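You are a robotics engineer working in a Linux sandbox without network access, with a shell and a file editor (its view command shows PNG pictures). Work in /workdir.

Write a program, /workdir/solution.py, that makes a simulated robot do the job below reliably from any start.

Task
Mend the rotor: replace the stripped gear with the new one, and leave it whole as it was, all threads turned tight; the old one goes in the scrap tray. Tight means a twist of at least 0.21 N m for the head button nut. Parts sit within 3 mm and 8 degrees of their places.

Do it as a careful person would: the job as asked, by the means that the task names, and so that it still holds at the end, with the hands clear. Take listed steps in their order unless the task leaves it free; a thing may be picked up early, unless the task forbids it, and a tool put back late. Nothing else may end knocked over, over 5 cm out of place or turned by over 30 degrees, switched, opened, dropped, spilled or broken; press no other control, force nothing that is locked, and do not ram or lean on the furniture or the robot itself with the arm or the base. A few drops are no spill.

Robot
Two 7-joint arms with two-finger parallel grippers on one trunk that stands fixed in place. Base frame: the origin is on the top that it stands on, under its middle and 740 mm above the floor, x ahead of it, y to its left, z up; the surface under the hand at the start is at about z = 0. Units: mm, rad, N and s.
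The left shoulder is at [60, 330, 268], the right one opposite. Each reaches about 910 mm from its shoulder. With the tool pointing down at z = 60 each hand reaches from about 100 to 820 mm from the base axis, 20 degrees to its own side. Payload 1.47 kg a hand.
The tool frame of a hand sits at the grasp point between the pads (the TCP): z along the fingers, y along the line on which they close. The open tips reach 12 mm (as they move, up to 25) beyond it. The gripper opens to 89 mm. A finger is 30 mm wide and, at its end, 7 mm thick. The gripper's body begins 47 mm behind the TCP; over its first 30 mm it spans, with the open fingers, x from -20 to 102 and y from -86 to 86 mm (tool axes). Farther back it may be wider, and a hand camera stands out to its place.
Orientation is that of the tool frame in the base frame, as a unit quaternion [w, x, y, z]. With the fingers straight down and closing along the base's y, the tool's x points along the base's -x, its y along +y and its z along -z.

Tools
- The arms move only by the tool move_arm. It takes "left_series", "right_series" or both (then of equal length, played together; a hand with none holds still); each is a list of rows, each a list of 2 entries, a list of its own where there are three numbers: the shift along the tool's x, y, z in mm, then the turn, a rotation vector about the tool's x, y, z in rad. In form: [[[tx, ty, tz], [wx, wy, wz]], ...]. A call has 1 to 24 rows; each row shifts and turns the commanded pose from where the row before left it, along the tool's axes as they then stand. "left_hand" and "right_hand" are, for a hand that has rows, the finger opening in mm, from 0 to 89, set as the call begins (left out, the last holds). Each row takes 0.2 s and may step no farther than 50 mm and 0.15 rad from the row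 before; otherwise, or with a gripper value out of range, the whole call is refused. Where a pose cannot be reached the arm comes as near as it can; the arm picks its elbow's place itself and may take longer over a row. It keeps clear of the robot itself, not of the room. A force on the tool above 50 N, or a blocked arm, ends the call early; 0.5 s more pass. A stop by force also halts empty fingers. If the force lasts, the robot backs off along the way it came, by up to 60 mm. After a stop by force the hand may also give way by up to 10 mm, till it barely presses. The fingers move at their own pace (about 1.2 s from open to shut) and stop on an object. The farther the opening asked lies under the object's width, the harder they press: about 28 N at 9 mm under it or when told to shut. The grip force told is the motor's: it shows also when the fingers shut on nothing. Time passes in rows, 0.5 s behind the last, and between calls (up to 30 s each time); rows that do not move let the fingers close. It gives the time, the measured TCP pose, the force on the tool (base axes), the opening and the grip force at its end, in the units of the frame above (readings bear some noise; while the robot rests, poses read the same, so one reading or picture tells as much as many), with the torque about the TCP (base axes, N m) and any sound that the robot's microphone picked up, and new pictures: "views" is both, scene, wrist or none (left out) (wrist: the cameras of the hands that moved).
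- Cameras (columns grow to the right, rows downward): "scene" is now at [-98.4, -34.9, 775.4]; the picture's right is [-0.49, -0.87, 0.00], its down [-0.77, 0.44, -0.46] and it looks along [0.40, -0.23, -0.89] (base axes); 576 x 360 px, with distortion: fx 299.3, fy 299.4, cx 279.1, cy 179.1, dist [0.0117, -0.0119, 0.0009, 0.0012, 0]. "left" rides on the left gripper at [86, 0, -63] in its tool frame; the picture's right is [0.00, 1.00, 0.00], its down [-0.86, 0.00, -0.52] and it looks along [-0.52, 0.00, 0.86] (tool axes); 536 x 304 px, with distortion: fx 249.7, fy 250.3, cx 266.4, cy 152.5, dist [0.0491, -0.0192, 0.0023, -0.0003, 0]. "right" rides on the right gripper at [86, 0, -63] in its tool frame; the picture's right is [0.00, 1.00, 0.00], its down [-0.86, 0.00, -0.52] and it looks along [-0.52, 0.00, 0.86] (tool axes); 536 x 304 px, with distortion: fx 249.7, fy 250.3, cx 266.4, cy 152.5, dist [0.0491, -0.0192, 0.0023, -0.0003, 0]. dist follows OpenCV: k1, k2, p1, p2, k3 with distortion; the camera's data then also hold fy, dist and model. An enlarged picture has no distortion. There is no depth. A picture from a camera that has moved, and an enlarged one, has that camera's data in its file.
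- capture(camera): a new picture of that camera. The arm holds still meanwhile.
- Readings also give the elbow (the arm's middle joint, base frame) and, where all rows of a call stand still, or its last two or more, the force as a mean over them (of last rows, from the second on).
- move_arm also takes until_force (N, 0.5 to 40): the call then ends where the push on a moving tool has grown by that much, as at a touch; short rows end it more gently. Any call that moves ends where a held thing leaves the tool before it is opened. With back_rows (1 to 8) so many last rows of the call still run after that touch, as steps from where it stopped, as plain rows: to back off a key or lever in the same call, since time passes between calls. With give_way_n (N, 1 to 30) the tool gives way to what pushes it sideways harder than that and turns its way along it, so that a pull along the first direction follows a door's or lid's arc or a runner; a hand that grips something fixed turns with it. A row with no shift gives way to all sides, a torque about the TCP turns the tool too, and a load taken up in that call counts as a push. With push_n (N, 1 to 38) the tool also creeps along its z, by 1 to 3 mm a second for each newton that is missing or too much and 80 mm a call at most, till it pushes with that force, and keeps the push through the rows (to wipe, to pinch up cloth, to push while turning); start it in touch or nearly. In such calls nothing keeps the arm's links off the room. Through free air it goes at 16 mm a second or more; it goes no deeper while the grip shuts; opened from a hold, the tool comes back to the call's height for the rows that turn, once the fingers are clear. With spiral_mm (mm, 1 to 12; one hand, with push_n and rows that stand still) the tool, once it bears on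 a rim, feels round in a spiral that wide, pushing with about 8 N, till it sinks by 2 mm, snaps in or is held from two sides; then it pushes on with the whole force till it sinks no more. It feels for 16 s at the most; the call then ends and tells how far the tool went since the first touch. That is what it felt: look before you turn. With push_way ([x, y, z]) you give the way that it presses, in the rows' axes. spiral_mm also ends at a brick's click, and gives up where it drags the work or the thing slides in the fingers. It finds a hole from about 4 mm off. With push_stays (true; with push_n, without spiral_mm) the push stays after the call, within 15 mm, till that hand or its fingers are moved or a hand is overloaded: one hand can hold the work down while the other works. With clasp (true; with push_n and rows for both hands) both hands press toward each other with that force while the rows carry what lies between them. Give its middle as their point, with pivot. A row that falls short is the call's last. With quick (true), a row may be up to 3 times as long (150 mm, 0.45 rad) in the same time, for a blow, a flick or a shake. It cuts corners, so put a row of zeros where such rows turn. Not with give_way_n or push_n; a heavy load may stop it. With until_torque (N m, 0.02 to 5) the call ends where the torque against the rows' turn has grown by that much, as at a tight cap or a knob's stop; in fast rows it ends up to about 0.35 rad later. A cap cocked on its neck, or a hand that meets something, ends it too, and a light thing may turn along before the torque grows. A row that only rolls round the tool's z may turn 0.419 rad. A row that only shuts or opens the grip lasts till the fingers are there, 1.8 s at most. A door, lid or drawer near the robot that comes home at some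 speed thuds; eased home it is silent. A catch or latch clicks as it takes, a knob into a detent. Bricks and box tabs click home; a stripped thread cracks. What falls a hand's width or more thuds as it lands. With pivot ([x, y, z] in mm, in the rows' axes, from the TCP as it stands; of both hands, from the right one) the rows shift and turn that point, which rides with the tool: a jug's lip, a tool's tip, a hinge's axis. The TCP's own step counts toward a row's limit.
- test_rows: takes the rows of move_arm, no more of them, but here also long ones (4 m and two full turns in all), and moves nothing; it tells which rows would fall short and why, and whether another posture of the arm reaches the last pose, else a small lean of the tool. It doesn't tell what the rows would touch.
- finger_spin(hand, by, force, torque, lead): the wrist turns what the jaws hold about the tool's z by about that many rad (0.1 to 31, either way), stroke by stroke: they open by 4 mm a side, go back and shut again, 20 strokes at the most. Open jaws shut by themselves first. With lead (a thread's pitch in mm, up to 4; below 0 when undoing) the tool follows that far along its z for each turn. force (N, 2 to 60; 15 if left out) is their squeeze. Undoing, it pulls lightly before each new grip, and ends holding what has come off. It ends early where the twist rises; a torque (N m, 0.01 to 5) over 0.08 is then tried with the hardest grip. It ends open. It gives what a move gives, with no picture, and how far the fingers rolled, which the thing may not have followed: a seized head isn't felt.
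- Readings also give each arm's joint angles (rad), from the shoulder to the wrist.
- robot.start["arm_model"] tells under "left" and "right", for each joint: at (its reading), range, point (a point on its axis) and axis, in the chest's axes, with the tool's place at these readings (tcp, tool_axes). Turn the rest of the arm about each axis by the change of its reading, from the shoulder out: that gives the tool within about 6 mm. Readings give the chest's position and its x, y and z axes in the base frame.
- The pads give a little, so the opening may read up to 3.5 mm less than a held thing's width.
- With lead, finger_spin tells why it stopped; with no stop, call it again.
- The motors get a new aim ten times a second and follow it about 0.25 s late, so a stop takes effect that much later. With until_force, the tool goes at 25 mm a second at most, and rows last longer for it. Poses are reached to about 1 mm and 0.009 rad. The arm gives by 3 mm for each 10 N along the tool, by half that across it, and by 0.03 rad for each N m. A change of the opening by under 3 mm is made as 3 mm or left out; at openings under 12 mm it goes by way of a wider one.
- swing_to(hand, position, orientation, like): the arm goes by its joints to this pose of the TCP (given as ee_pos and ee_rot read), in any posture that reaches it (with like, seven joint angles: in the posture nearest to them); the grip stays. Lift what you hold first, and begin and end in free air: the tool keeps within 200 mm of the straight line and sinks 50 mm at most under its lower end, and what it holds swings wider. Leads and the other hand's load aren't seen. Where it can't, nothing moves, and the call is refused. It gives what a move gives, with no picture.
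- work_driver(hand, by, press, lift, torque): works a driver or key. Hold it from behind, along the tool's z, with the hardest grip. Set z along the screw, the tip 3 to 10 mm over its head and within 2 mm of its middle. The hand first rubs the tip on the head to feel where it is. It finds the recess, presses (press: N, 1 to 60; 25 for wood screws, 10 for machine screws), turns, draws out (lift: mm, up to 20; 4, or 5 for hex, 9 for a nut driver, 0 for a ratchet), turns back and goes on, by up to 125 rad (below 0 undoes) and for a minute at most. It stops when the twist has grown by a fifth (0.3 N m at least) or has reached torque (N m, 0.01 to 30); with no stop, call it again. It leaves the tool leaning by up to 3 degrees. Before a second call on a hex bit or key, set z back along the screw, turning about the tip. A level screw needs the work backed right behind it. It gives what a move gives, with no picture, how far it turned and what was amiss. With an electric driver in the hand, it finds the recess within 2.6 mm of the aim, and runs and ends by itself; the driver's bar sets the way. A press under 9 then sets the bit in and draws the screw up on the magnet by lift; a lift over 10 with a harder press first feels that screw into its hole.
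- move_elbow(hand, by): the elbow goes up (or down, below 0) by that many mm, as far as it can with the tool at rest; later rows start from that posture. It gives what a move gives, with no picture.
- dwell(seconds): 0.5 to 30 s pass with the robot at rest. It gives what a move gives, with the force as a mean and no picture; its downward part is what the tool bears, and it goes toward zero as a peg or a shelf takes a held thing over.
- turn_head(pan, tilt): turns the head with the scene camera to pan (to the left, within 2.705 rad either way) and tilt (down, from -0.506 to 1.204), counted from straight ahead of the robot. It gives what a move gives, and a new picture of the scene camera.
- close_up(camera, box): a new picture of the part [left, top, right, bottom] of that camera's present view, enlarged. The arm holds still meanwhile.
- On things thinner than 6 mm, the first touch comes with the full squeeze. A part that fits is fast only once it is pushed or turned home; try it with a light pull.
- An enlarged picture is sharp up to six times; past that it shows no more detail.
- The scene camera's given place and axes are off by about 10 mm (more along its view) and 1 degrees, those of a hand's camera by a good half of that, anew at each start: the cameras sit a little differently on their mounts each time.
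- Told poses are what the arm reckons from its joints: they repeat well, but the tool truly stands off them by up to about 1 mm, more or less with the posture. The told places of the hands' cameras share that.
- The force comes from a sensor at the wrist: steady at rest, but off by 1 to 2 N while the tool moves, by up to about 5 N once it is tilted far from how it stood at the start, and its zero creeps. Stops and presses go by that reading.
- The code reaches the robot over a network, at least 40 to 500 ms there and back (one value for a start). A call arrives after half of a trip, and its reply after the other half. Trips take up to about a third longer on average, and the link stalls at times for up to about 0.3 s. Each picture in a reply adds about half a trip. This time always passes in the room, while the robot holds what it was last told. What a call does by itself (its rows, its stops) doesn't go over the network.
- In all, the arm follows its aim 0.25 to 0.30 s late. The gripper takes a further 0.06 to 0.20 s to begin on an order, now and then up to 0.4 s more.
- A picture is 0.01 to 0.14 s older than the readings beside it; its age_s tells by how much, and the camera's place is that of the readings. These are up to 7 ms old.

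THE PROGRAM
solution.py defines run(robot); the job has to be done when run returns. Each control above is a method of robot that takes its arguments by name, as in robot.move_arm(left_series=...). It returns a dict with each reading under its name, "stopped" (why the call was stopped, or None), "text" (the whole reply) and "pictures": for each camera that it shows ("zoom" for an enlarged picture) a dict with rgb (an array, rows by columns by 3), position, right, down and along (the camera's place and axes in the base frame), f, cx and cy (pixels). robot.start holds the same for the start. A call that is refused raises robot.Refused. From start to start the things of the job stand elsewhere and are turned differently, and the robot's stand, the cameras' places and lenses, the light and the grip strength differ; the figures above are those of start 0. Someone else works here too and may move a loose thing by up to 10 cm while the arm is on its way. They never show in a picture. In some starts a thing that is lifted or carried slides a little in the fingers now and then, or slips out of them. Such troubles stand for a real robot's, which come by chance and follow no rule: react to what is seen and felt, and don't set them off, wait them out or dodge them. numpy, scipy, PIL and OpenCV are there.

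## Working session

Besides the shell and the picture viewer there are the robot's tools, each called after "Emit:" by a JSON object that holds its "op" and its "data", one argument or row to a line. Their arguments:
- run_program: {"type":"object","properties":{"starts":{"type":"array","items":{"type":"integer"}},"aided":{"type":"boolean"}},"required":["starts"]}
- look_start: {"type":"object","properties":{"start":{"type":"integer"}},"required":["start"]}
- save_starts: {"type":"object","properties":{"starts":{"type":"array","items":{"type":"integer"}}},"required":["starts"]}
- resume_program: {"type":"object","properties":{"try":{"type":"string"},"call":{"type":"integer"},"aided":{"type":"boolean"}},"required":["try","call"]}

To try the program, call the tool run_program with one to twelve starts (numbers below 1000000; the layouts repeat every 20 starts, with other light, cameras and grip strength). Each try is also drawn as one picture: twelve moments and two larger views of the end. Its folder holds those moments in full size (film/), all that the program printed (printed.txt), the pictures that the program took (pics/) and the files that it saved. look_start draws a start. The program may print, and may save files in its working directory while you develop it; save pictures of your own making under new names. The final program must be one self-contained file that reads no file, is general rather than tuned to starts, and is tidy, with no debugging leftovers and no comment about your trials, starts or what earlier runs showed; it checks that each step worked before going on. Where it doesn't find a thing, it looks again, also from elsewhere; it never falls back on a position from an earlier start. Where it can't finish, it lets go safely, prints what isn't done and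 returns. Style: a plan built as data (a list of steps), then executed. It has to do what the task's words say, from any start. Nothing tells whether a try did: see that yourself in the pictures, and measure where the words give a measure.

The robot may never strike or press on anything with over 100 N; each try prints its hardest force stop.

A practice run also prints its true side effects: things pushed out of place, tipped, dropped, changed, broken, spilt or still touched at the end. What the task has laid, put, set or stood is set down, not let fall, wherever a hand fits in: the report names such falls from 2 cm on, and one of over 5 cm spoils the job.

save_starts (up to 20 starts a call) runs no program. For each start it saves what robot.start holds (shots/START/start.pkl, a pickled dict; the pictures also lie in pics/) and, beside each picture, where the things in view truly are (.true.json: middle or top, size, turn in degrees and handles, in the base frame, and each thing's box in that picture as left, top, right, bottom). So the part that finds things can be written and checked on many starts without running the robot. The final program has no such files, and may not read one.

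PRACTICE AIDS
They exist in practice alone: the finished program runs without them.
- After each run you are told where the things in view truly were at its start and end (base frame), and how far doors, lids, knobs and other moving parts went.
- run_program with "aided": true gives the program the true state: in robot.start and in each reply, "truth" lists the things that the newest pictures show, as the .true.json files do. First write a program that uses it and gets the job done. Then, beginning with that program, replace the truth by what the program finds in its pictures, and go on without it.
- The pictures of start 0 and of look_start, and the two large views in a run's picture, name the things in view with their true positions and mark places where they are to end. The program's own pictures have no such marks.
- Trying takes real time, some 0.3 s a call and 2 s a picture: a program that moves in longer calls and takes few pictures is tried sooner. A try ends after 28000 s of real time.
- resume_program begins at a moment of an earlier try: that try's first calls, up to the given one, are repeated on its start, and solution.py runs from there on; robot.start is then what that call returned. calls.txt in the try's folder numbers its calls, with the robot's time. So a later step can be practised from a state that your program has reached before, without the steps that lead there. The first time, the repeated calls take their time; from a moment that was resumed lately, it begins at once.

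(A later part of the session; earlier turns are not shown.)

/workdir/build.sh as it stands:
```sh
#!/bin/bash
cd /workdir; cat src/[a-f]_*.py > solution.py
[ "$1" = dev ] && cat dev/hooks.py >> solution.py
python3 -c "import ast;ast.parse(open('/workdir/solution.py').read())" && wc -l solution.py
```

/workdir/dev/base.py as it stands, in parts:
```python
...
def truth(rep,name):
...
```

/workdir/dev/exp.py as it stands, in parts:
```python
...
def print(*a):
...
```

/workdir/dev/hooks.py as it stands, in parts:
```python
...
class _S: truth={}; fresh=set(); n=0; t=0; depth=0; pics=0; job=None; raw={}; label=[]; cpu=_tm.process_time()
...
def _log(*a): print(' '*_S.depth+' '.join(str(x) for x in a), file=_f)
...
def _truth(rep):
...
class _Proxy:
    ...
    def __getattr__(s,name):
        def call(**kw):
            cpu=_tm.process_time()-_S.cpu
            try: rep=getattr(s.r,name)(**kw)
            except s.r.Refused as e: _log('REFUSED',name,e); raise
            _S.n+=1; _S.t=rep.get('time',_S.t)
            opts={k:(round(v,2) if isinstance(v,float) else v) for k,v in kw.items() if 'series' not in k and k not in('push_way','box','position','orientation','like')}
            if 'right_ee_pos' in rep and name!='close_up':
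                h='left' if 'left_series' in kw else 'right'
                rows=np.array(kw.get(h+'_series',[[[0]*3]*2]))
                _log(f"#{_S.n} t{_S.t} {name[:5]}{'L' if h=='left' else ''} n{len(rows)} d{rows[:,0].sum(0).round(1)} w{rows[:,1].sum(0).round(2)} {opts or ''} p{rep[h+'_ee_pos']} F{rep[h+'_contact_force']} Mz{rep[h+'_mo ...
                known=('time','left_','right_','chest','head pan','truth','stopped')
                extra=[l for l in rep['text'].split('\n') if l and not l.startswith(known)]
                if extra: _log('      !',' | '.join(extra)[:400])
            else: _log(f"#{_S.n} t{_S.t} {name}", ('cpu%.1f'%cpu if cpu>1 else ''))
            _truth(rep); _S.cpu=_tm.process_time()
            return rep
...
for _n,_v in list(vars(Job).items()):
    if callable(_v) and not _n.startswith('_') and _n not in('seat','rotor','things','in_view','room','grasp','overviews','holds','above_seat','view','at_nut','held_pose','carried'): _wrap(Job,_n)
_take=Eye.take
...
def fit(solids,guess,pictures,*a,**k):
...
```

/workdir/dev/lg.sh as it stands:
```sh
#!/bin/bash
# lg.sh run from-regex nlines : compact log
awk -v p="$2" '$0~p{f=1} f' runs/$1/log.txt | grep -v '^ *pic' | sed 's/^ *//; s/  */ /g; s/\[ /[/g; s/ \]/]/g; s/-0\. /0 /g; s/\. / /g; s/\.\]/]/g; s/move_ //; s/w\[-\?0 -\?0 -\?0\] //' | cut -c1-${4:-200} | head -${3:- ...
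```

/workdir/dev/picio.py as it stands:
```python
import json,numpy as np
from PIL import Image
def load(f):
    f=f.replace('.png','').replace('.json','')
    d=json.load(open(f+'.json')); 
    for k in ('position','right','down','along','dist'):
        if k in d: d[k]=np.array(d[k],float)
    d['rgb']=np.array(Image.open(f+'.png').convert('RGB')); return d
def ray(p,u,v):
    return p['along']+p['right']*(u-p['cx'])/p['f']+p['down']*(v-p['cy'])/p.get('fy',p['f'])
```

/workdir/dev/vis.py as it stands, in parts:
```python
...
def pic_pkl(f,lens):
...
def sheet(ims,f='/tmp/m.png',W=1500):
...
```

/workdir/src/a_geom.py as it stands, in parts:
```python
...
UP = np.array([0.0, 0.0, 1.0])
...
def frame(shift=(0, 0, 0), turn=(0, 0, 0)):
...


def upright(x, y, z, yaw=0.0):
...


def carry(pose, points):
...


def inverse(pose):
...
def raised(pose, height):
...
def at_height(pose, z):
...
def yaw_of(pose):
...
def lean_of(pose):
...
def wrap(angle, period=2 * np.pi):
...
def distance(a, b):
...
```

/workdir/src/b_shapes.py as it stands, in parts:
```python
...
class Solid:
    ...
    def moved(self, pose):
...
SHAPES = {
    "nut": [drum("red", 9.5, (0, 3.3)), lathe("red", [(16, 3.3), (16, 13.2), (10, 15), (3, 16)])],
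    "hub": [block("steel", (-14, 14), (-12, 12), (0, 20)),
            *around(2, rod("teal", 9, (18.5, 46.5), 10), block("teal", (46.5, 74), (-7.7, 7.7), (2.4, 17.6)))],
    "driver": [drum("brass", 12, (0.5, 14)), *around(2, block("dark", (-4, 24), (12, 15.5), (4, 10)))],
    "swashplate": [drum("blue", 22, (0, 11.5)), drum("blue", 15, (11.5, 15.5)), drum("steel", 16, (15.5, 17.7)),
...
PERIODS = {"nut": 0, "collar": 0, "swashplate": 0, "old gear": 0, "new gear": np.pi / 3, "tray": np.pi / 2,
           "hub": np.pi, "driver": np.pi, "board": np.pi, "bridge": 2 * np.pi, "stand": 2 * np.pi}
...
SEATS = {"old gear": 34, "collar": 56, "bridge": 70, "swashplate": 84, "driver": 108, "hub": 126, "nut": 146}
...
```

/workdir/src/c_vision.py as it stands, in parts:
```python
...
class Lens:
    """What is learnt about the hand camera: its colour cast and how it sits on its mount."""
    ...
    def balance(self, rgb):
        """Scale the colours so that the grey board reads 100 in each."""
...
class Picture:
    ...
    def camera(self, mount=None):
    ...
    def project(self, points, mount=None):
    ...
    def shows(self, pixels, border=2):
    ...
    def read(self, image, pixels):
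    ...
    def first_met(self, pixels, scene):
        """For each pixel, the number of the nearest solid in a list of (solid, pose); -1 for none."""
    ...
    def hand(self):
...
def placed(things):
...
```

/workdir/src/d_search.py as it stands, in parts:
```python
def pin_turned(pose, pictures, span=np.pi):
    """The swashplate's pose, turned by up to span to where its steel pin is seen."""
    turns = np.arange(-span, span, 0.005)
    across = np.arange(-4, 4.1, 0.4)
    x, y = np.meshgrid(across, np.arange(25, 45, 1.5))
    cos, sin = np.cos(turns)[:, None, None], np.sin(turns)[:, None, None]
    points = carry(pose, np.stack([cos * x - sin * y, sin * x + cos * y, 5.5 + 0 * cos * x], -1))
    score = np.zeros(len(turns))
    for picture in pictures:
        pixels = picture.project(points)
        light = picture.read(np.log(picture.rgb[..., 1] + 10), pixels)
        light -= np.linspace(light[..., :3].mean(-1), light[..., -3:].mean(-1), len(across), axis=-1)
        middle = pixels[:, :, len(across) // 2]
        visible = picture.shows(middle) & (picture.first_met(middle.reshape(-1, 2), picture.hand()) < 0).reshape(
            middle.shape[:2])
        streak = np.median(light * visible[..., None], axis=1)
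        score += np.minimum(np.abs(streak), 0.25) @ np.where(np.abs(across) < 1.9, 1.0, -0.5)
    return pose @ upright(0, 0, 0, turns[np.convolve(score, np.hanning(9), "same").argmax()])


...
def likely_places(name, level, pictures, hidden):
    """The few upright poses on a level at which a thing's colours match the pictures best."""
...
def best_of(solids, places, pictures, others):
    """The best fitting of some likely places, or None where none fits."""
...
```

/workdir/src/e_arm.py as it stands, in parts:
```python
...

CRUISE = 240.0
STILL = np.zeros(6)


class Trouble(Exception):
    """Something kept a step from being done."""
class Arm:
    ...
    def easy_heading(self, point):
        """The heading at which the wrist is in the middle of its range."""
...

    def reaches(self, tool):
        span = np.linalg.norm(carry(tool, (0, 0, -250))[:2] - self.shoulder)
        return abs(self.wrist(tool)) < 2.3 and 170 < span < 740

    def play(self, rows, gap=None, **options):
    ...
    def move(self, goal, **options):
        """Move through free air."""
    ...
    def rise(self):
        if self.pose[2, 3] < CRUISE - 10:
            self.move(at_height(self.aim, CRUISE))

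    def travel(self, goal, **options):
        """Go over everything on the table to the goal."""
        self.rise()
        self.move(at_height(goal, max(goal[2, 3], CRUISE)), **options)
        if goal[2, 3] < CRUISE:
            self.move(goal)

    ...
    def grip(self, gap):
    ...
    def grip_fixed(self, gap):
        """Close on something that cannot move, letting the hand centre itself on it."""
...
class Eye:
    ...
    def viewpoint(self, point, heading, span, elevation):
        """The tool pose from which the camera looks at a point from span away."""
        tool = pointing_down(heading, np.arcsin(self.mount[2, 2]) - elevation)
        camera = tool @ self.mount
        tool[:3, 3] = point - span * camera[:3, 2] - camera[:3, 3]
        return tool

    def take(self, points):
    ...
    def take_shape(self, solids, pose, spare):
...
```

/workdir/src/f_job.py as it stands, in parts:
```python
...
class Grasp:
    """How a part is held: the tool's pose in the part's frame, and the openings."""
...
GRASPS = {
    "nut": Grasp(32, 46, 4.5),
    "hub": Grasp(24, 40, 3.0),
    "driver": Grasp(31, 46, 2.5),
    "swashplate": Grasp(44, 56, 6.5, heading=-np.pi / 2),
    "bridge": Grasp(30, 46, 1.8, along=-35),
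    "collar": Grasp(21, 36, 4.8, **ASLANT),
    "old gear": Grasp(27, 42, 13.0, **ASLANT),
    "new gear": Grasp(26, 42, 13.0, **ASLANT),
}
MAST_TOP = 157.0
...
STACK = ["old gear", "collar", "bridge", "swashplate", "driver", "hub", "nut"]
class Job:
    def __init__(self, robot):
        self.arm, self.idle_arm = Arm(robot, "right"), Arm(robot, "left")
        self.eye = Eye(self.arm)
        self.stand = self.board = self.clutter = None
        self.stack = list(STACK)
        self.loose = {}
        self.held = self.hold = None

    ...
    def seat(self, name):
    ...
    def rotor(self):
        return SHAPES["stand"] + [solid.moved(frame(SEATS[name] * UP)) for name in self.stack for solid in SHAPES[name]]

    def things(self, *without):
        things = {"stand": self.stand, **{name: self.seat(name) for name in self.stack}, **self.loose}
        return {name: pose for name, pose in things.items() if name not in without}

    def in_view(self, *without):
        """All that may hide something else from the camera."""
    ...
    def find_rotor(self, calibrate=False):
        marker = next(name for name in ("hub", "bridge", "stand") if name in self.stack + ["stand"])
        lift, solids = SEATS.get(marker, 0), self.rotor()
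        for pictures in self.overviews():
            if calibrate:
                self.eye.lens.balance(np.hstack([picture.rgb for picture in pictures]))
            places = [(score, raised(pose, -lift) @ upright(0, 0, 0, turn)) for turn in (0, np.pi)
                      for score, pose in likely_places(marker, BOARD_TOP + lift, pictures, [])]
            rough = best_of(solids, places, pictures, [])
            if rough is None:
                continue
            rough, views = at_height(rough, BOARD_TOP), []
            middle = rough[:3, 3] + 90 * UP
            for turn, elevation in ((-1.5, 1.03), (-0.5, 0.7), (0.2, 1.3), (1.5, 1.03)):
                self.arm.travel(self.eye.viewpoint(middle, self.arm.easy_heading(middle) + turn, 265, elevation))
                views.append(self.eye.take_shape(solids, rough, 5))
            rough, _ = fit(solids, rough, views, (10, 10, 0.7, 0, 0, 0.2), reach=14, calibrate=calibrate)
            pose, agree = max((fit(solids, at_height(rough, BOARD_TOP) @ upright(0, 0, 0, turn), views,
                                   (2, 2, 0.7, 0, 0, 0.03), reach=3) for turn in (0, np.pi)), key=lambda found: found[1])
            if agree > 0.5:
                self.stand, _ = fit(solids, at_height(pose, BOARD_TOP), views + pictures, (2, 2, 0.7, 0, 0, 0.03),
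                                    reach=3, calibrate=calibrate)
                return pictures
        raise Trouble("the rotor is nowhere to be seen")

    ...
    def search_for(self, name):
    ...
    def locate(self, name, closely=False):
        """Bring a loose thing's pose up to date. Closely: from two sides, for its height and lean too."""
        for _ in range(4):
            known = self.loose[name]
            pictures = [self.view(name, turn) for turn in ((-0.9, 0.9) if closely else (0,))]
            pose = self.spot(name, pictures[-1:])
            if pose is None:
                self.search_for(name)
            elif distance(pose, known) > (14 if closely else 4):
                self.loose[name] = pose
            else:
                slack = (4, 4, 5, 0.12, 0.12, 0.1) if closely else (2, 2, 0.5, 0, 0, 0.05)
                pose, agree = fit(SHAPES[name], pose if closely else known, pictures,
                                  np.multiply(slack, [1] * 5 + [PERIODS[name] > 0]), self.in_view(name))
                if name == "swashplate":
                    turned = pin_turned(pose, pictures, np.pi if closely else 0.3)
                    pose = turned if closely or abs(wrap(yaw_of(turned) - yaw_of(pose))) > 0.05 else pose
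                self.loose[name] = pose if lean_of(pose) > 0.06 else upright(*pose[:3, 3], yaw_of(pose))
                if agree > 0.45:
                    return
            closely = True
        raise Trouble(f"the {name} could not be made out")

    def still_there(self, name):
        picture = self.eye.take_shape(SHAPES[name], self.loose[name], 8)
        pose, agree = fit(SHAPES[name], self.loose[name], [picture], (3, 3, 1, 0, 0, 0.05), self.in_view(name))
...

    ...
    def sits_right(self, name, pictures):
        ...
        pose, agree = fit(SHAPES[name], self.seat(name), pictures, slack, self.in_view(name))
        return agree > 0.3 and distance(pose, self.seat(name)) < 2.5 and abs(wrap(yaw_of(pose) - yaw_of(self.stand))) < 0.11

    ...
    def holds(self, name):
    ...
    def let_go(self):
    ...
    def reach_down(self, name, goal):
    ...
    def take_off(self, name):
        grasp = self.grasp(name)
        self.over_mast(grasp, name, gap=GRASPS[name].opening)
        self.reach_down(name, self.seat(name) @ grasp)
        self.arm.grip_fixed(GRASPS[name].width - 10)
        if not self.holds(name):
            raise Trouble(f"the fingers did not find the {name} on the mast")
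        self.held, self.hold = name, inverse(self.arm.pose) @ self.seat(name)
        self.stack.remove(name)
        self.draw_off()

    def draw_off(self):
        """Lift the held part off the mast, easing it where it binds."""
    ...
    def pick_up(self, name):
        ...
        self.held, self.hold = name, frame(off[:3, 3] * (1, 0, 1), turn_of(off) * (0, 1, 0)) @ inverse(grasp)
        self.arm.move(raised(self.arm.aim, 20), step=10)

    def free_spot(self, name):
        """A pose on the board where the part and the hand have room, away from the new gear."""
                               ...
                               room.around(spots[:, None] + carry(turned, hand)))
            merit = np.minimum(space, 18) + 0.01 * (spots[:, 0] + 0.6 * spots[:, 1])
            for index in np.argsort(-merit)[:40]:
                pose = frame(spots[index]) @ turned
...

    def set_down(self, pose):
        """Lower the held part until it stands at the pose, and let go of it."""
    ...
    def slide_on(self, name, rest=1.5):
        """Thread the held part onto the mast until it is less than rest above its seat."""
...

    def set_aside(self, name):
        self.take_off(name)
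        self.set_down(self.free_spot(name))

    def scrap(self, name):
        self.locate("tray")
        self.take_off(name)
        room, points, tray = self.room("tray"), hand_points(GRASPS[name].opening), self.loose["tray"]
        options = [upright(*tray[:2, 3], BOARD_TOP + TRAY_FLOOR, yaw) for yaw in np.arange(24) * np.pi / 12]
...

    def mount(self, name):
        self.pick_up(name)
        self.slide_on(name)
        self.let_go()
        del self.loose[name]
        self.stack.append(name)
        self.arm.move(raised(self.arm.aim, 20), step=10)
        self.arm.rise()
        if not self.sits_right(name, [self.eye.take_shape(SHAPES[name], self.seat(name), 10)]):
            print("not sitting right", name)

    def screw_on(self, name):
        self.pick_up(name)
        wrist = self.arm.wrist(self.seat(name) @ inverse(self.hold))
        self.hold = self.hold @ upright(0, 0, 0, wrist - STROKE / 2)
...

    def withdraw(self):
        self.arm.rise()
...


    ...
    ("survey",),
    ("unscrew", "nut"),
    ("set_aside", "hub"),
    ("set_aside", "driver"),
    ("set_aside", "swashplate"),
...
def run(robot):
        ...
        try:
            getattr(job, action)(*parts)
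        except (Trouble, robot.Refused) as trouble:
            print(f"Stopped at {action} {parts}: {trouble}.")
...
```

```bash
cd /workdir; sed -i "s/known=('time','left_','right_',/known=('time','right joints allow','left joints allow','left_','right_',/" dev/hooks.py; sed -i "s/grep -v '^ \*pic'/grep -v '^ *pic' | grep -v '! right joints allow'/" dev/lg.sh; dev/lg.sh 015_start4 '#223 ' 100 260 | tail -n +8; grep '~.*collar' runs/015_start4/log.txt | tail -8; grep -h '^ *!' runs/015_start*/log.txt | sed 's/right joints allow[^|]*//; s/[-0-9.]\+/N/g; s/^ *//' | sort | uniq -c; grep -h -o 'STOP.*' runs/015_start*/log.txt | sed 's/[-0-9.]\+/N/g' | sort | uniq -c
```

```text
< best_grasp [306.4 38.3 9 -15.1 0] 
#224 t392.1 n1 d[7.2 0 -36.5] p[322.2, 60.5, 239.9] F[-0.2, -0.7, 0.0] Mz0.0 gap42.4/0.1 q7 0.052 
#225 t394.5 n8 d[-20.2 -4.9 2.7] w[-0.06 -0.75 -0.31] {'right_hand': 36.0} p[308.5, 43.6, 239.9] F[-0.3, -0.3, 0.5] Mz0.02 gap35.1/0.0 q7 -0.351 
#226 t396.0 n4 d[82.1 0 131.4] p[308.4, 43.7, 85.2] F[-0.1, 0.0, 0.4] Mz0.0 gap35.1/0.2 q7 -0.337 
> still_there collar
#227 t396.0 close_up 
fit 1s/1p agree 0.68 d[0.2 -0.7 -0.9] w[0 0 -0.1] -> [306.4 37.6 8 -15.1 0]
< still_there True [306.4 38.3 9 -15.1 0] err [0.4 0.3 -0] -0.0
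> reach_down collar [307.9 43.9 40.1 74.9 148]
#228 t397.3 n1 d[13.2 0 21.2] p[308.1, 44.4, 60.4] F[0.1, -0.3, 0.4] Mz-0.01 gap35.6/0.0 q7 -0.335 
~ collar [250 40 9 -14] tilt 0
#229 t398.8 n1 d[10.6 0 17] {'until_force': 5} p[308.3, 43.8, 39.5] F[-0.4, -0.3, 0.6] Mz0.02 gap35.1/0.1 q7 -0.335 
~ collar [210 41 9 -13] tilt 0
#230 t400.4 n1 d[0 0 0] {'right_hand': 11.0} p[308.4, 43.9, 39.8] F[-0.2, -0.3, 0.8] Mz0.01 gap11.2/0.1 q7 -0.335 
RAISED Trouble('the fingers did not find the collar')
RAISED Trouble('the fingers did not find the collar')
END t 400.4
         ~ collar [ 270. -135.  174.  -94.] tilt 0
        ~ collar [ 270. -135.  209.  -94.] tilt 0
        ~ collar [305.  38. 210. -15.] tilt 0
        ~ collar [306.  37.  65. -15.] tilt 0
        ~ collar [306.  38.  35. -15.] tilt 0
        ~ collar [306.  38.   9. -15.] tilt 0
         ~ collar [250.  40.   9. -14.] tilt 0
         ~ collar [210.  41.   9. -13.] tilt 0
    863 ! 
     11 ! left joints allow a turn about the tool's z of: [N, N]
      4 ! right hand out of reach, approached as far as the arm can: row N (row N: the arm is stretched; short by N mm and N rad) | 
      3 ! | the right tool went since the first touch: [N, N, N]
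      3 STOP stopped in row N (right hand): it sank and bears again, or is held from two sides; the commanded pose is now the measured one
     46 STOP stopped in row N (right hand): the force on the tool changed by as much as was asked; the commanded pose now lies on the row's line, as far along as the tool got
      1 STOP stopped in row N (right hand): the torque grew by the amount asked; the commanded pose is now the measured one
```

```bash
cd /workdir; cat >> dev/vis.py <<'EOF'
def P(run,n):
    d=pickle.load(open(f'/workdir/runs/{run}/p{n:03d}.pkl','rb')); return mkP(d)
def mkP(d):
    lens=Lens(); lens.mount=d['mount']; lens.gains=d['gains']
    p=Picture.__new__(Picture); p.lens=lens; p.tool=d['tool']; p.gap=d['gap']; p.rgb=d['rgb'].astype(np.float32); p.focal=d['focal']; p.centre=d['centre']; p.size=np.array(p.rgb.shape[1::-1]); p.told=d['told']; p.shades={}
    p.truth=d['truth']; p.label=d['label']; p.state=d['state']; p.call=d['call']; p.raw=d['raw']; p.fresh=d['fresh']
    return p
def allP(run):
    out=[]
    for f in sorted(glob.glob(f'/workdir/runs/{run}/p[0-9]*.pkl')):
        p=mkP(pickle.load(open(f,'rb'))); p.n=int(f[-7:-4]); p.run=run; out.append(p)
    return out
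def tag(im,t):
    im=np.ascontiguousarray(np.clip(im,0,255).astype(np.uint8)); cv2.putText(im,str(t),(3,12),0,0.42,(255,255,0),1); return im
EOF
cat > /tmp/v1.py <<'EOF'
exec(open('/workdir/dev/vis.py').read())
ps=allP('015_start0'); print(ps[0].size)
ims=[]
for p in ps:
    if p.label[-1]=='check_hold' and p.label[0]=='set_aside' or (p.label[0]=='mount' and 'swashplate' in p.state['loose'] and 'bridge' in p.state['stack'] and p.label[-1] in('locate','still_there')) or p.label[-1]=='inspect' and p.n<59 or p.label[-1]=='check_hold' and p.state['held'] in('nut','new gear') and p.n<30:
        ims.append(tag(cv2.resize(p.rgb,(490,int(490*p.size[1]/p.size[0]))),f'{p.n} {p.label[-1]}'))
sheet(ims)
EOF
python3 /tmp/v1.py
```

```text
[536 306]
```

View /tmp/m.png

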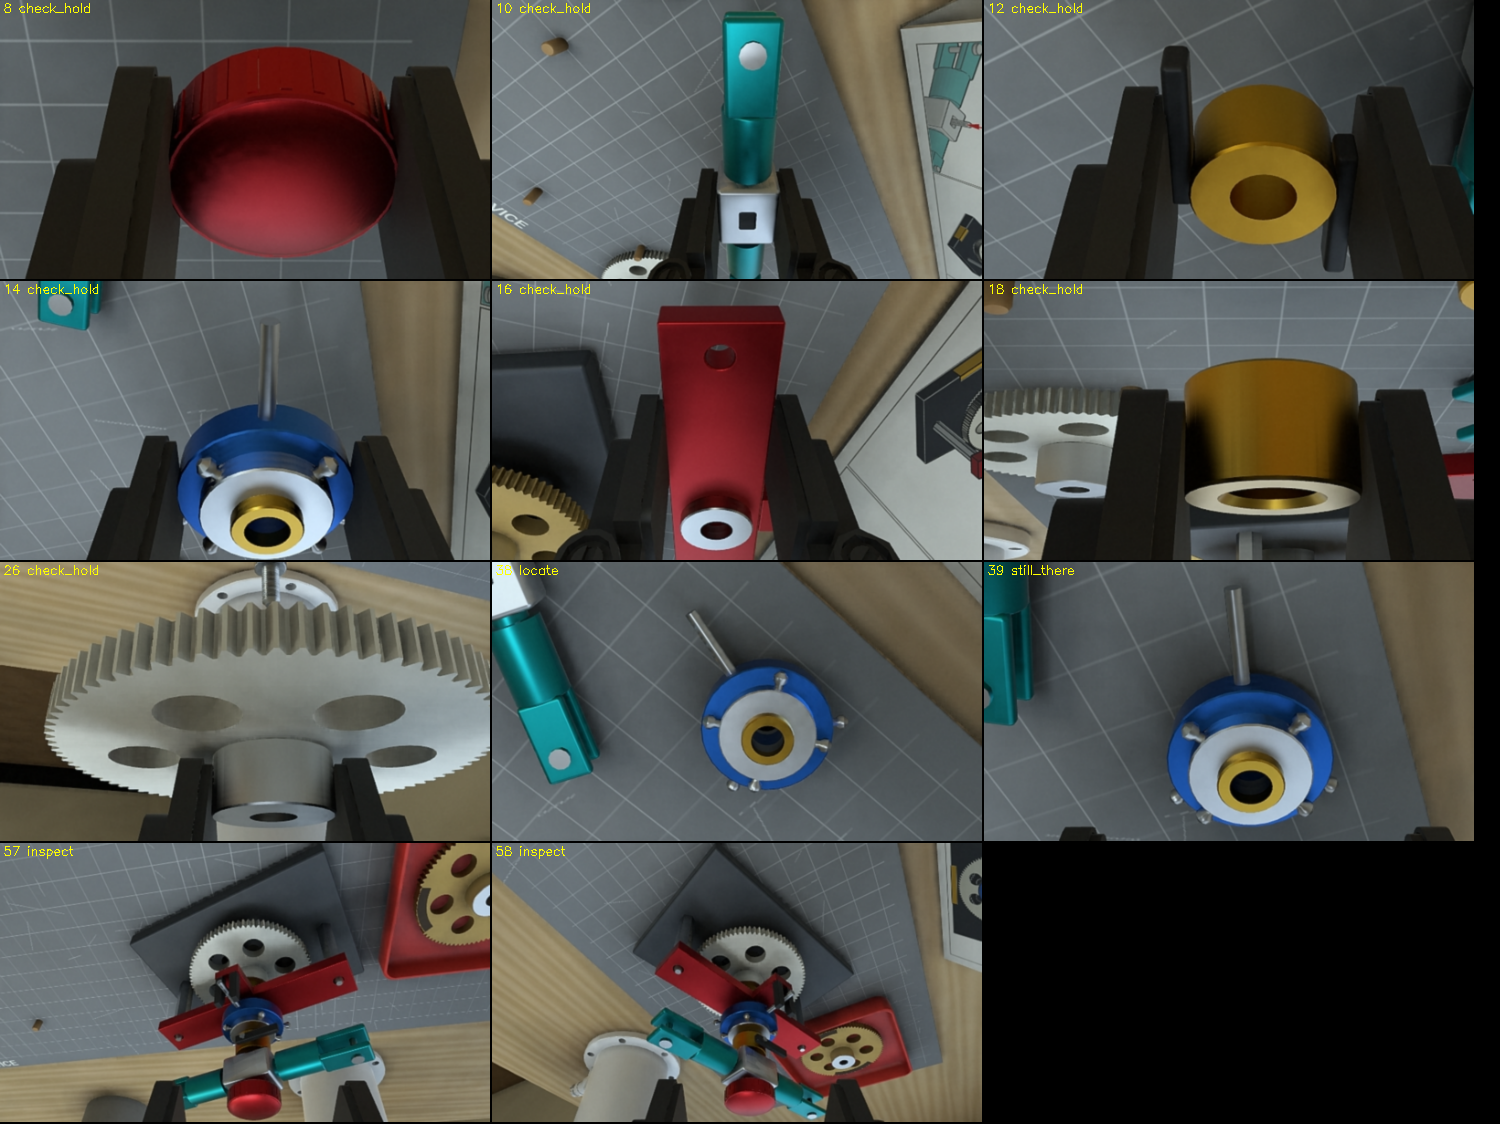

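```bash
cd /workdir; for r in 015_start0 015_start4 015_start1; do echo $r; awk '/^> /{s=$2" "$3" "$4} /gap[0-9.]+\/[0-9][0-9]/{match($0,/gap[0-9.]+/); g=substr($0,RSTART+3,RLENGTH-3); if(s!=ls){printf "\n%s:",s; ls=s; lg=""} if(g!=lg){printf " %s",g; lg=g}}' runs/$r/log.txt | grep -v nut; echo; done; grep -h 'gear' runs/00[3-8]_start4/printed.txt | grep -o 'gap [0-9.]*' | sort | uniq -c
cat > /tmp/t7.py <<'EOF'
exec(open('/workdir/dev/vis.py').read())
def pin_scores(pose, pictures, turns):
    across = np.arange(-3.9, 4, 0.3)
    x, y = np.meshgrid(across, np.arange(27, 45, 1.5))
    cos, sin = np.cos(turns)[:, None, None], np.sin(turns)[:, None, None]
    points = carry(pose, np.stack([cos * x - sin * y, sin * x + cos * y, 5.5 + 0 * cos * x], -1))
    score = np.zeros(len(turns))
    for picture in pictures:
        pixels = picture.project(points)
        light = picture.read(np.log(picture.rgb[..., 1] + 10), pixels)
        middle = pixels[:, :, len(across) // 2]
        visible = picture.shows(middle) & (picture.first_met(middle.reshape(-1, 2), picture.hand()) < 0).reshape(middle.shape[:2])
        edges = np.sqrt(np.abs(np.median(np.diff(light) * visible[..., None], axis=1)))
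        mid=np.abs(across[1:]-0.15)
        w=np.interp(mid,[1.9,2.7],[1,-1])
        h=len(w)//2
        score += np.minimum(edges[:,:h]@w[:h],edges[:,h:]@w[h:])+0.5*edges@w
    return np.convolve(score, np.hanning(9)/4, "same")
ps=[p for r in sorted(glob.glob('/workdir/runs/015*')) for p in allP(r.split('/')[-1])]
turns=np.arange(-np.pi,np.pi,0.005)
for p in ps:
    st=p.state
    if p.label[-1]=='check_hold' and st['held']=='swashplate' or p.label[0]=='mount' and 'swashplate' in st['loose'] and st['stack'][-1]=='bridge' and p.label[-1] in('locate','still_there'):
        T=p.truth['swashplate']; T,_=fit(SHAPES['swashplate'],T,[p],(2,2,.5,0,0,0))
        s=pin_scores(T,[p],turns); k=s.argmax(); s2=s[np.abs(turns-turns[k])>0.15].max()
        print(p.run,p.n,p.label[-1],np.degrees(turns[k]).round(1),s[k].round(2),s2.round(2),np.degrees(yaw_of(inverse(T)@pin_turned(T,[p]))).round(1))
for f in sorted(glob.glob('/workdir/runs/01[02]_start3/s_*.pkl')):
    lens=Lens(); lens.mount=np.zeros(6)
    try: p=pic_pkl(f,lens)
    except Exception as e: continue
    if 'swashplate' not in p.truth or p.truth['swashplate'][2,3]>12: continue
    lens.balance(p.rgb)
    T=p.truth['swashplate']; T,a=fit(SHAPES['swashplate'],T,[p],(8,8,.5,0,0,0),reach=14)
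    if a<.5 or not p.shows(p.project(carry(T,[(0,46,5),(0,0,0)]))).all(): continue
    s=pin_scores(T,[p],turns); k=s.argmax(); s2=s[np.abs(turns-turns[k])>0.15].max()
    print(f[-30:],round(p.focal/distance(p.told,T),1),np.degrees(turns[k]).round(1),s[k].round(2),s2.round(2),np.degrees(yaw_of(inverse(T)@pin_turned(T,[p]))).round(1))
EOF
python3 /tmp/t7.py
```

```text
015_start0

set_aside hub : 24.1
set_aside driver : 30.7
set_aside swashplate : 43.9
set_aside bridge : 30.0
set_aside collar : 20.8
scrap old gear: 28.1
mount new gear: 28.1
mount collar : 20.8
mount bridge : 30.0
mount swashplate : 43.6
mount driver : 30.7
mount hub : 24.1

015_start4

set_aside hub : 23.9
set_aside driver : 30.7
set_aside swashplate : 43.9
set_aside bridge : 29.9
set_aside collar : 20.8
scrap old gear: 28.1
mount new gear: 26.8 26.0

015_start1

set_aside hub : 23.9
set_aside driver : 30.8
set_aside swashplate : 44.0
set_aside bridge : 30.0
set_aside collar : 20.9

015_start0 14 check_hold -0.4 3.36 0.82 141.7Traceback (most recent call last):
  File "/tmp/t7.py", line 23, in <module>
    if p.label[-1]=='check_hold' and st['held']=='swashplate' or p.label[0]=='mount' and 'swashplate' in st['loose'] and st['stack'][-1]=='bridge' and p.label[-1] in('locate','still_there'):
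                                                                                                                         ~~~~~~~~~~~^^^^
IndexError: list index out of range
```

```bash
cd /workdir; sed -i "s/st\['stack'\]\[-1\]=='bridge'/'bridge' in st['stack']/" /tmp/t7.py; python3 /tmp/t7.py; python3 - <<'EOF'
import pickle
s=pickle.load(open('/workdir/shots/0/start.pkl','rb')); print(s['arm_model']['right'])
EOF
```

```text
015_start0 14 check_hold -0.4 3.36 0.82 141.7
015_start0 38 locate -0.4 3.72 0.83 -6.1
015_start0 39 still_there -0.1 2.84 0.76 -6.4
015_start0 41 check_hold 0.2 4.7 0.62 0.5
015_start1 14 check_hold -0.1 3.35 0.55 -38.5
015_start3 14 check_hold -0.1 3.12 0.96 -0.4
015_start4 14 check_hold 0.2 3.33 0.6 0.2
dir/runs/010_start3/s_over.pkl 0.8 0.5 2.22 0.94 0.2
{'at': [-1.08071, -0.45099, 0.44942, 2.06682, 0.19234, 1.48597, 2.45428], 'range': [[-3.05433, 3.05433], [-2.02458, 2.05949], [-3.05433, 3.05433], [-0.05236, 3.15905], [-3.05433, 3.05433], [-1.65806, 3.10669], [-3.05433, 3.05433]], 'point': [[60.0, -330.0, 0.0], [60.0, -330.0, 0.0], [-0.1, -217.3, 263.7], [40.1, -244.1, 284.4], [318.1, -453.3, 331.7], [318.1, -453.3, 331.7], [377.1, -501.5, 234.8]], 'axis': [[0.0, 0.0, 1.0], [0.8823, 0.4706, 0.0], [-0.2051, 0.3845, 0.9], [0.6106, 0.769, -0.1894], [0.7703, -0.6322, -0.0831], [0.6345, 0.773, 0.0011], [0.0019, -0.0001, -1.0]], 'slides': [False, False, False, False, False, False, False], 'tcp': [377.3, -501.5, 85.0], 'tool_axes': [[-1.0, 0.0, -0.0019], [0.0, 1.0, -0.0001], [0.0019, -0.0001, -1.0]]}
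```

```bash
cd /workdir; python3 - <<'EOF'
import re
def sub(f,a,b):
    s=open(f).read(); assert s.count(a)==1,(f,a,s.count(a)); open(f,'w').write(s.replace(a,b))
f='src/c_vision.py'; s=open(f).read(); i=s.index('def pin_turned')
s=s[:i]+'''def pin_turned(pose, pictures):
    """The swashplate's pose, turned to where its steel pin is seen; None if it is not seen."""
    turns, across = np.arange(-np.pi, np.pi, 0.005), np.linspace(-3.9, 3.9, 27)
    x, y = np.meshgrid(across, np.arange(27, 45, 1.5))
    cos, sin = np.cos(turns)[:, None, None], np.sin(turns)[:, None, None]
    points = carry(pose, np.stack([cos * x - sin * y, sin * x + cos * y, 5.5 + 0 * cos * x], -1))
    weights = np.interp(np.abs(across[1:] + across[:-1]) / 2, (1.9, 2.7), (1, -1))
    score = np.zeros(len(turns))
    for picture in pictures:
        pixels = picture.project(points)
        middle = pixels[:, :, 13].reshape(-1, 2)
        visible = picture.shows(middle) & (picture.first_met(middle, picture.hand()) < 0)
        light = picture.read(np.log(picture.rgb[..., 1] + 10), pixels) * visible.reshape(len(turns), -1, 1)
        streaks = np.sqrt(np.abs(np.median(np.diff(light), axis=1))) * weights
        score += np.minimum(streaks[:, :13].sum(1), streaks[:, 13:].sum(1)) + streaks.sum(1) / 2
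    score = np.convolve(score, np.hanning(9) / 4, "same")
    return pose @ upright(0, 0, 0, turns[score.argmax()]) if score.max() > 1.4 else None


'''
open(f,'w').write(s)

f='src/e_arm.py'
sub(f,'CRUISE = 240.0\n','CRUISE = 240.0\nSHOULDER_HEIGHT = 268.0\nREACH = 688.0  # from the shoulder to the back of the hand\n')
sub(f,'''    def reaches(self, tool):
        span = np.linalg.norm(carry(tool, (0, 0, -250))[:2] - self.shoulder)
        return abs(self.wrist(tool)) < 2.3 and 170 < span < 740
''','''    def shortfall(self, tool):
        """The level shift that would bring a pose within reach."""
        back = carry(tool, (0, 0, -250))
        out = np.append(back[:2] - self.shoulder, 0)
        span = np.linalg.norm(out)
        return out / span * (np.clip(span, 170, np.sqrt(REACH ** 2 - (back[2] - SHOULDER_HEIGHT) ** 2)) - span)

    def within_reach(self, tool):
        return frame(self.shortfall(tool)) @ tool

    def reaches(self, tool):
        return abs(self.wrist(tool)) < 2.3 and not self.shortfall(tool).any()
''')
sub(f,'''            self.move(at_height(self.aim, CRUISE))
''','''            self.move(self.within_reach(at_height(self.aim, CRUISE)))
''')
sub(f,'''        self.move(at_height(goal, max(goal[2, 3], CRUISE)), **options)
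''','''        self.move(self.within_reach(at_height(goal, max(goal[2, 3], CRUISE))), **options)
''')
sub(f,'''        tool[:3, 3] = point - span * camera[:3, 2] - camera[:3, 3]
        return tool
''','''        tool[:3, 3] = point - span * camera[:3, 2] - camera[:3, 3]
        return self.arm.within_reach(tool)
''')

f='src/f_job.py'
sub(f,'"old gear": Grasp(27,','"old gear": Grasp(27.5,'); sub(f,'"new gear": Grasp(26,','"new gear": Grasp(27.5,')
sub(f,'self.stack = list(STACK)','self.stack = {name: frame(SEATS[name] * UP) for name in STACK}')
sub(f,'[solid.moved(frame(SEATS[name] * UP)) for name in self.stack for solid in SHAPES[name]]','[solid.moved(pose) for solid, pose in placed(self.stack)]')
sub(f,'{name: self.seat(name) for name in self.stack}, **self.loose}','{name: self.stand @ pose for name, pose in self.stack.items()}, **self.loose}')
sub(f,'if name in self.stack + ["stand"])','if name in [*self.stack, "stand"])')
sub(f,'''                if name == "swashplate":
                    turned = pin_turned(pose, pictures, np.pi if closely else 0.3)
                    pose = turned if closely or abs(wrap(yaw_of(turned) - yaw_of(pose))) > 0.05 else pose
                self.loose[name] = pose if lean_of(pose) > 0.06 else upright(*pose[:3, 3], yaw_of(pose))
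                if agree > 0.45:
                    return
''','''                if name == "swashplate":
                    pose = pin_turned(pose, pictures)
                if agree > 0.45 and pose is not None:
                    self.loose[name] = pose if lean_of(pose) > 0.06 else upright(*pose[:3, 3], yaw_of(pose))
                    return
''')
sub(f,'''    def still_there(self, name):''','''    def on_mast(self, name):
        """The pose in which a part is seen on the mast; None if it is not there."""
        middle, others = self.stand[:3, 3] + 100 * UP, self.in_view(name)
        pictures, places = [], []
        for turn in (-1.0, 1.0):
            self.arm.travel(self.eye.viewpoint(middle, self.arm.easy_heading(middle) + turn, 265, 1.1))
            pictures.append(self.eye.take_shape(SHAPES["stand"], self.stand, 10))
        for level in self.stand[2, 3] + np.arange(SEATS[name], MAST_TOP + 6, 6):
            places += [(score, pose) for score, pose in likely_places(name, level, pictures, [])
                       if distance(pose, at_height(self.stand, level)) < 8]
        pose = best_of(SHAPES[name], sorted(places, key=lambda place: -place[0])[:6], pictures, others)
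        if pose is None:
            return None
        pose, _ = fit(SHAPES[name], pose, pictures, (2, 2, 4, 0.05, 0.05, 0.1 * (PERIODS[name] > 0)), others)
        turn, period = yaw_of(self.stand) - yaw_of(pose), PERIODS[name]
        return pose @ upright(0, 0, 0, period * np.round(turn / period) if period else turn)

    def find_again(self, name):
        """Find a part that has got away, on the mast or else on the table."""
        self.stack.pop(name, None)
        self.loose.pop(name, None)
        pose = self.on_mast(name)
        if pose is None:
            self.search_for(name)
        else:
            self.stack[name] = inverse(self.stand) @ pose

    def still_there(self, name):''')
sub(f,'''        self.reach_down(name, self.seat(name) @ grasp)
        self.arm.grip_fixed(GRASPS[name].width - 10)
        if not self.holds(name):
            raise Trouble(f"the fingers did not find the {name} on the mast")
        self.held, self.hold = name, inverse(self.arm.pose) @ self.seat(name)
        self.stack.remove(name)
''','''        self.reach_down(name, self.stand @ self.stack[name] @ grasp)
        self.arm.grip_fixed(GRASPS[name].width - 10)
        if not self.holds(name):
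            raise Trouble(f"the fingers did not find the {name} on the mast")
        self.held, self.hold = name, inverse(self.arm.pose) @ self.stand @ self.stack.pop(name)
''')
sub(f,'''        self.arm.move(raised(self.arm.aim, 20), step=10)

    def free_spot''','''        del self.loose[name]
        self.arm.move(raised(self.arm.aim, 20), step=10)

    def get_hold(self, name):
        if name in self.stack:
            self.take_off(name)
        elif name in self.loose:
            self.pick_up(name)

    def free_spot''')
sub(f,'''            merit = np.minimum(space, 18) + 0.01 * (spots[:, 0] + 0.6 * spots[:, 1])
''','''            stretch = np.linalg.norm(spots[:, :2] + carry(turned @ grasp, (0, 0, -250))[:2] - self.arm.shoulder, axis=1)
            merit = np.minimum(space, 18) + 0.01 * spots @ (1, 0.6, 0) - 0.06 * (stretch - 580).clip(0)
''')
sub(f,'''                self.stack.remove(name)
                self.set_down(self.free_spot(name))
                return
''','''                del self.stack[name]
                return
''')
sub(f,'''    def set_aside(self, name):
        self.take_off(name)
''','''    def set_aside(self, name):
        self.get_hold(name)
''')
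sub(f,'''        self.locate("tray")
        self.take_off(name)
''','''        if not self.held:
            self.locate("tray")
        self.get_hold(name)
''')
sub(f,'''        self.pick_up(name)
        self.slide_on(name)
        self.let_go()
        del self.loose[name]
        self.stack.append(name)
''','''        self.get_hold(name)
        self.slide_on(name)
        self.let_go()
        self.stack[name] = frame(SEATS[name] * UP)
''')
sub(f,'''        self.pick_up(name)
        wrist =''','''        self.get_hold(name)
        wrist =''')
sub(f,'''        del self.loose[name]
        self.stack.append(name)
        lead''','''        self.stack[name] = frame(SEATS[name] * UP)
        lead''')
sub(f,'''    ("unscrew", "nut"),
''','''    ("unscrew", "nut"),
    ("set_aside", "nut"),
''')
sub(f,'''    def withdraw(self):''','''    def recover(self, name=None):
        if self.held and self.holds(self.held):
            return
        self.held = None
        self.arm.grip(GRASPS[name].opening if name else 46)
        self.arm.rise()
        if name:
            self.find_again(name)

    def attempt(self, action, *parts):
        for tries in range(4):
            try:
                if tries:
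                    self.recover(*parts)
                return getattr(self, action)(*parts)
            except Trouble as trouble:
                print(f"{action} {parts}: {trouble}")
        raise Trouble("gave up")

    def withdraw(self):''')
sub(f,"getattr(job, action)(*parts)\n        except (Trouble, robot","job.attempt(action, *parts)\n        except (Trouble, robot")
sub(f,"distance(pose, self.seat(name)) < 2.5 and","distance(pose, self.seat(name)) < 4 and")

f='dev/hooks.py'
sub(f,"            _truth(rep); _S.cpu=","""            _truth(rep); j=_S.job
            if j is not None and j.held and j.held in _S.fresh and 'right_ee_pos' in rep and name!='close_up':
                w,x,y,z=rep['right_ee_rot']; T=frame(rep['right_ee_pos'],Rotation.from_quat([x,y,z,w]).as_rotvec()); E=T@j.hold; G=_S.truth[j.held]
                d=T[:3,:3].T@(G[:3,3]-E[:3,3]); tl=_S.raw[j.held]['tilt']-np.degrees(lean_of(E)); dy=np.degrees(wrap(yaw_of(G)-yaw_of(E),2*np.pi if j.held=='swashplate' else PERIODS[j.held] or 1e-6))
                if np.abs(d).max()>2.4 or abs(tl)>2.4 or abs(dy)>2.4: _log('      DRIFT',j.held,d.round(1),'tilt %.0f yaw %.0f'%(tl,dy))
            _S.cpu=""")
sub(f,"'held_pose','carried')","'held_pose','carried','attempt')")
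EOF
./build.sh dev
```

```text
1218 solution.py
Traceback (most recent call last):
  File "<stdin>", line 4, in <module>
ValueError: substring not found
```

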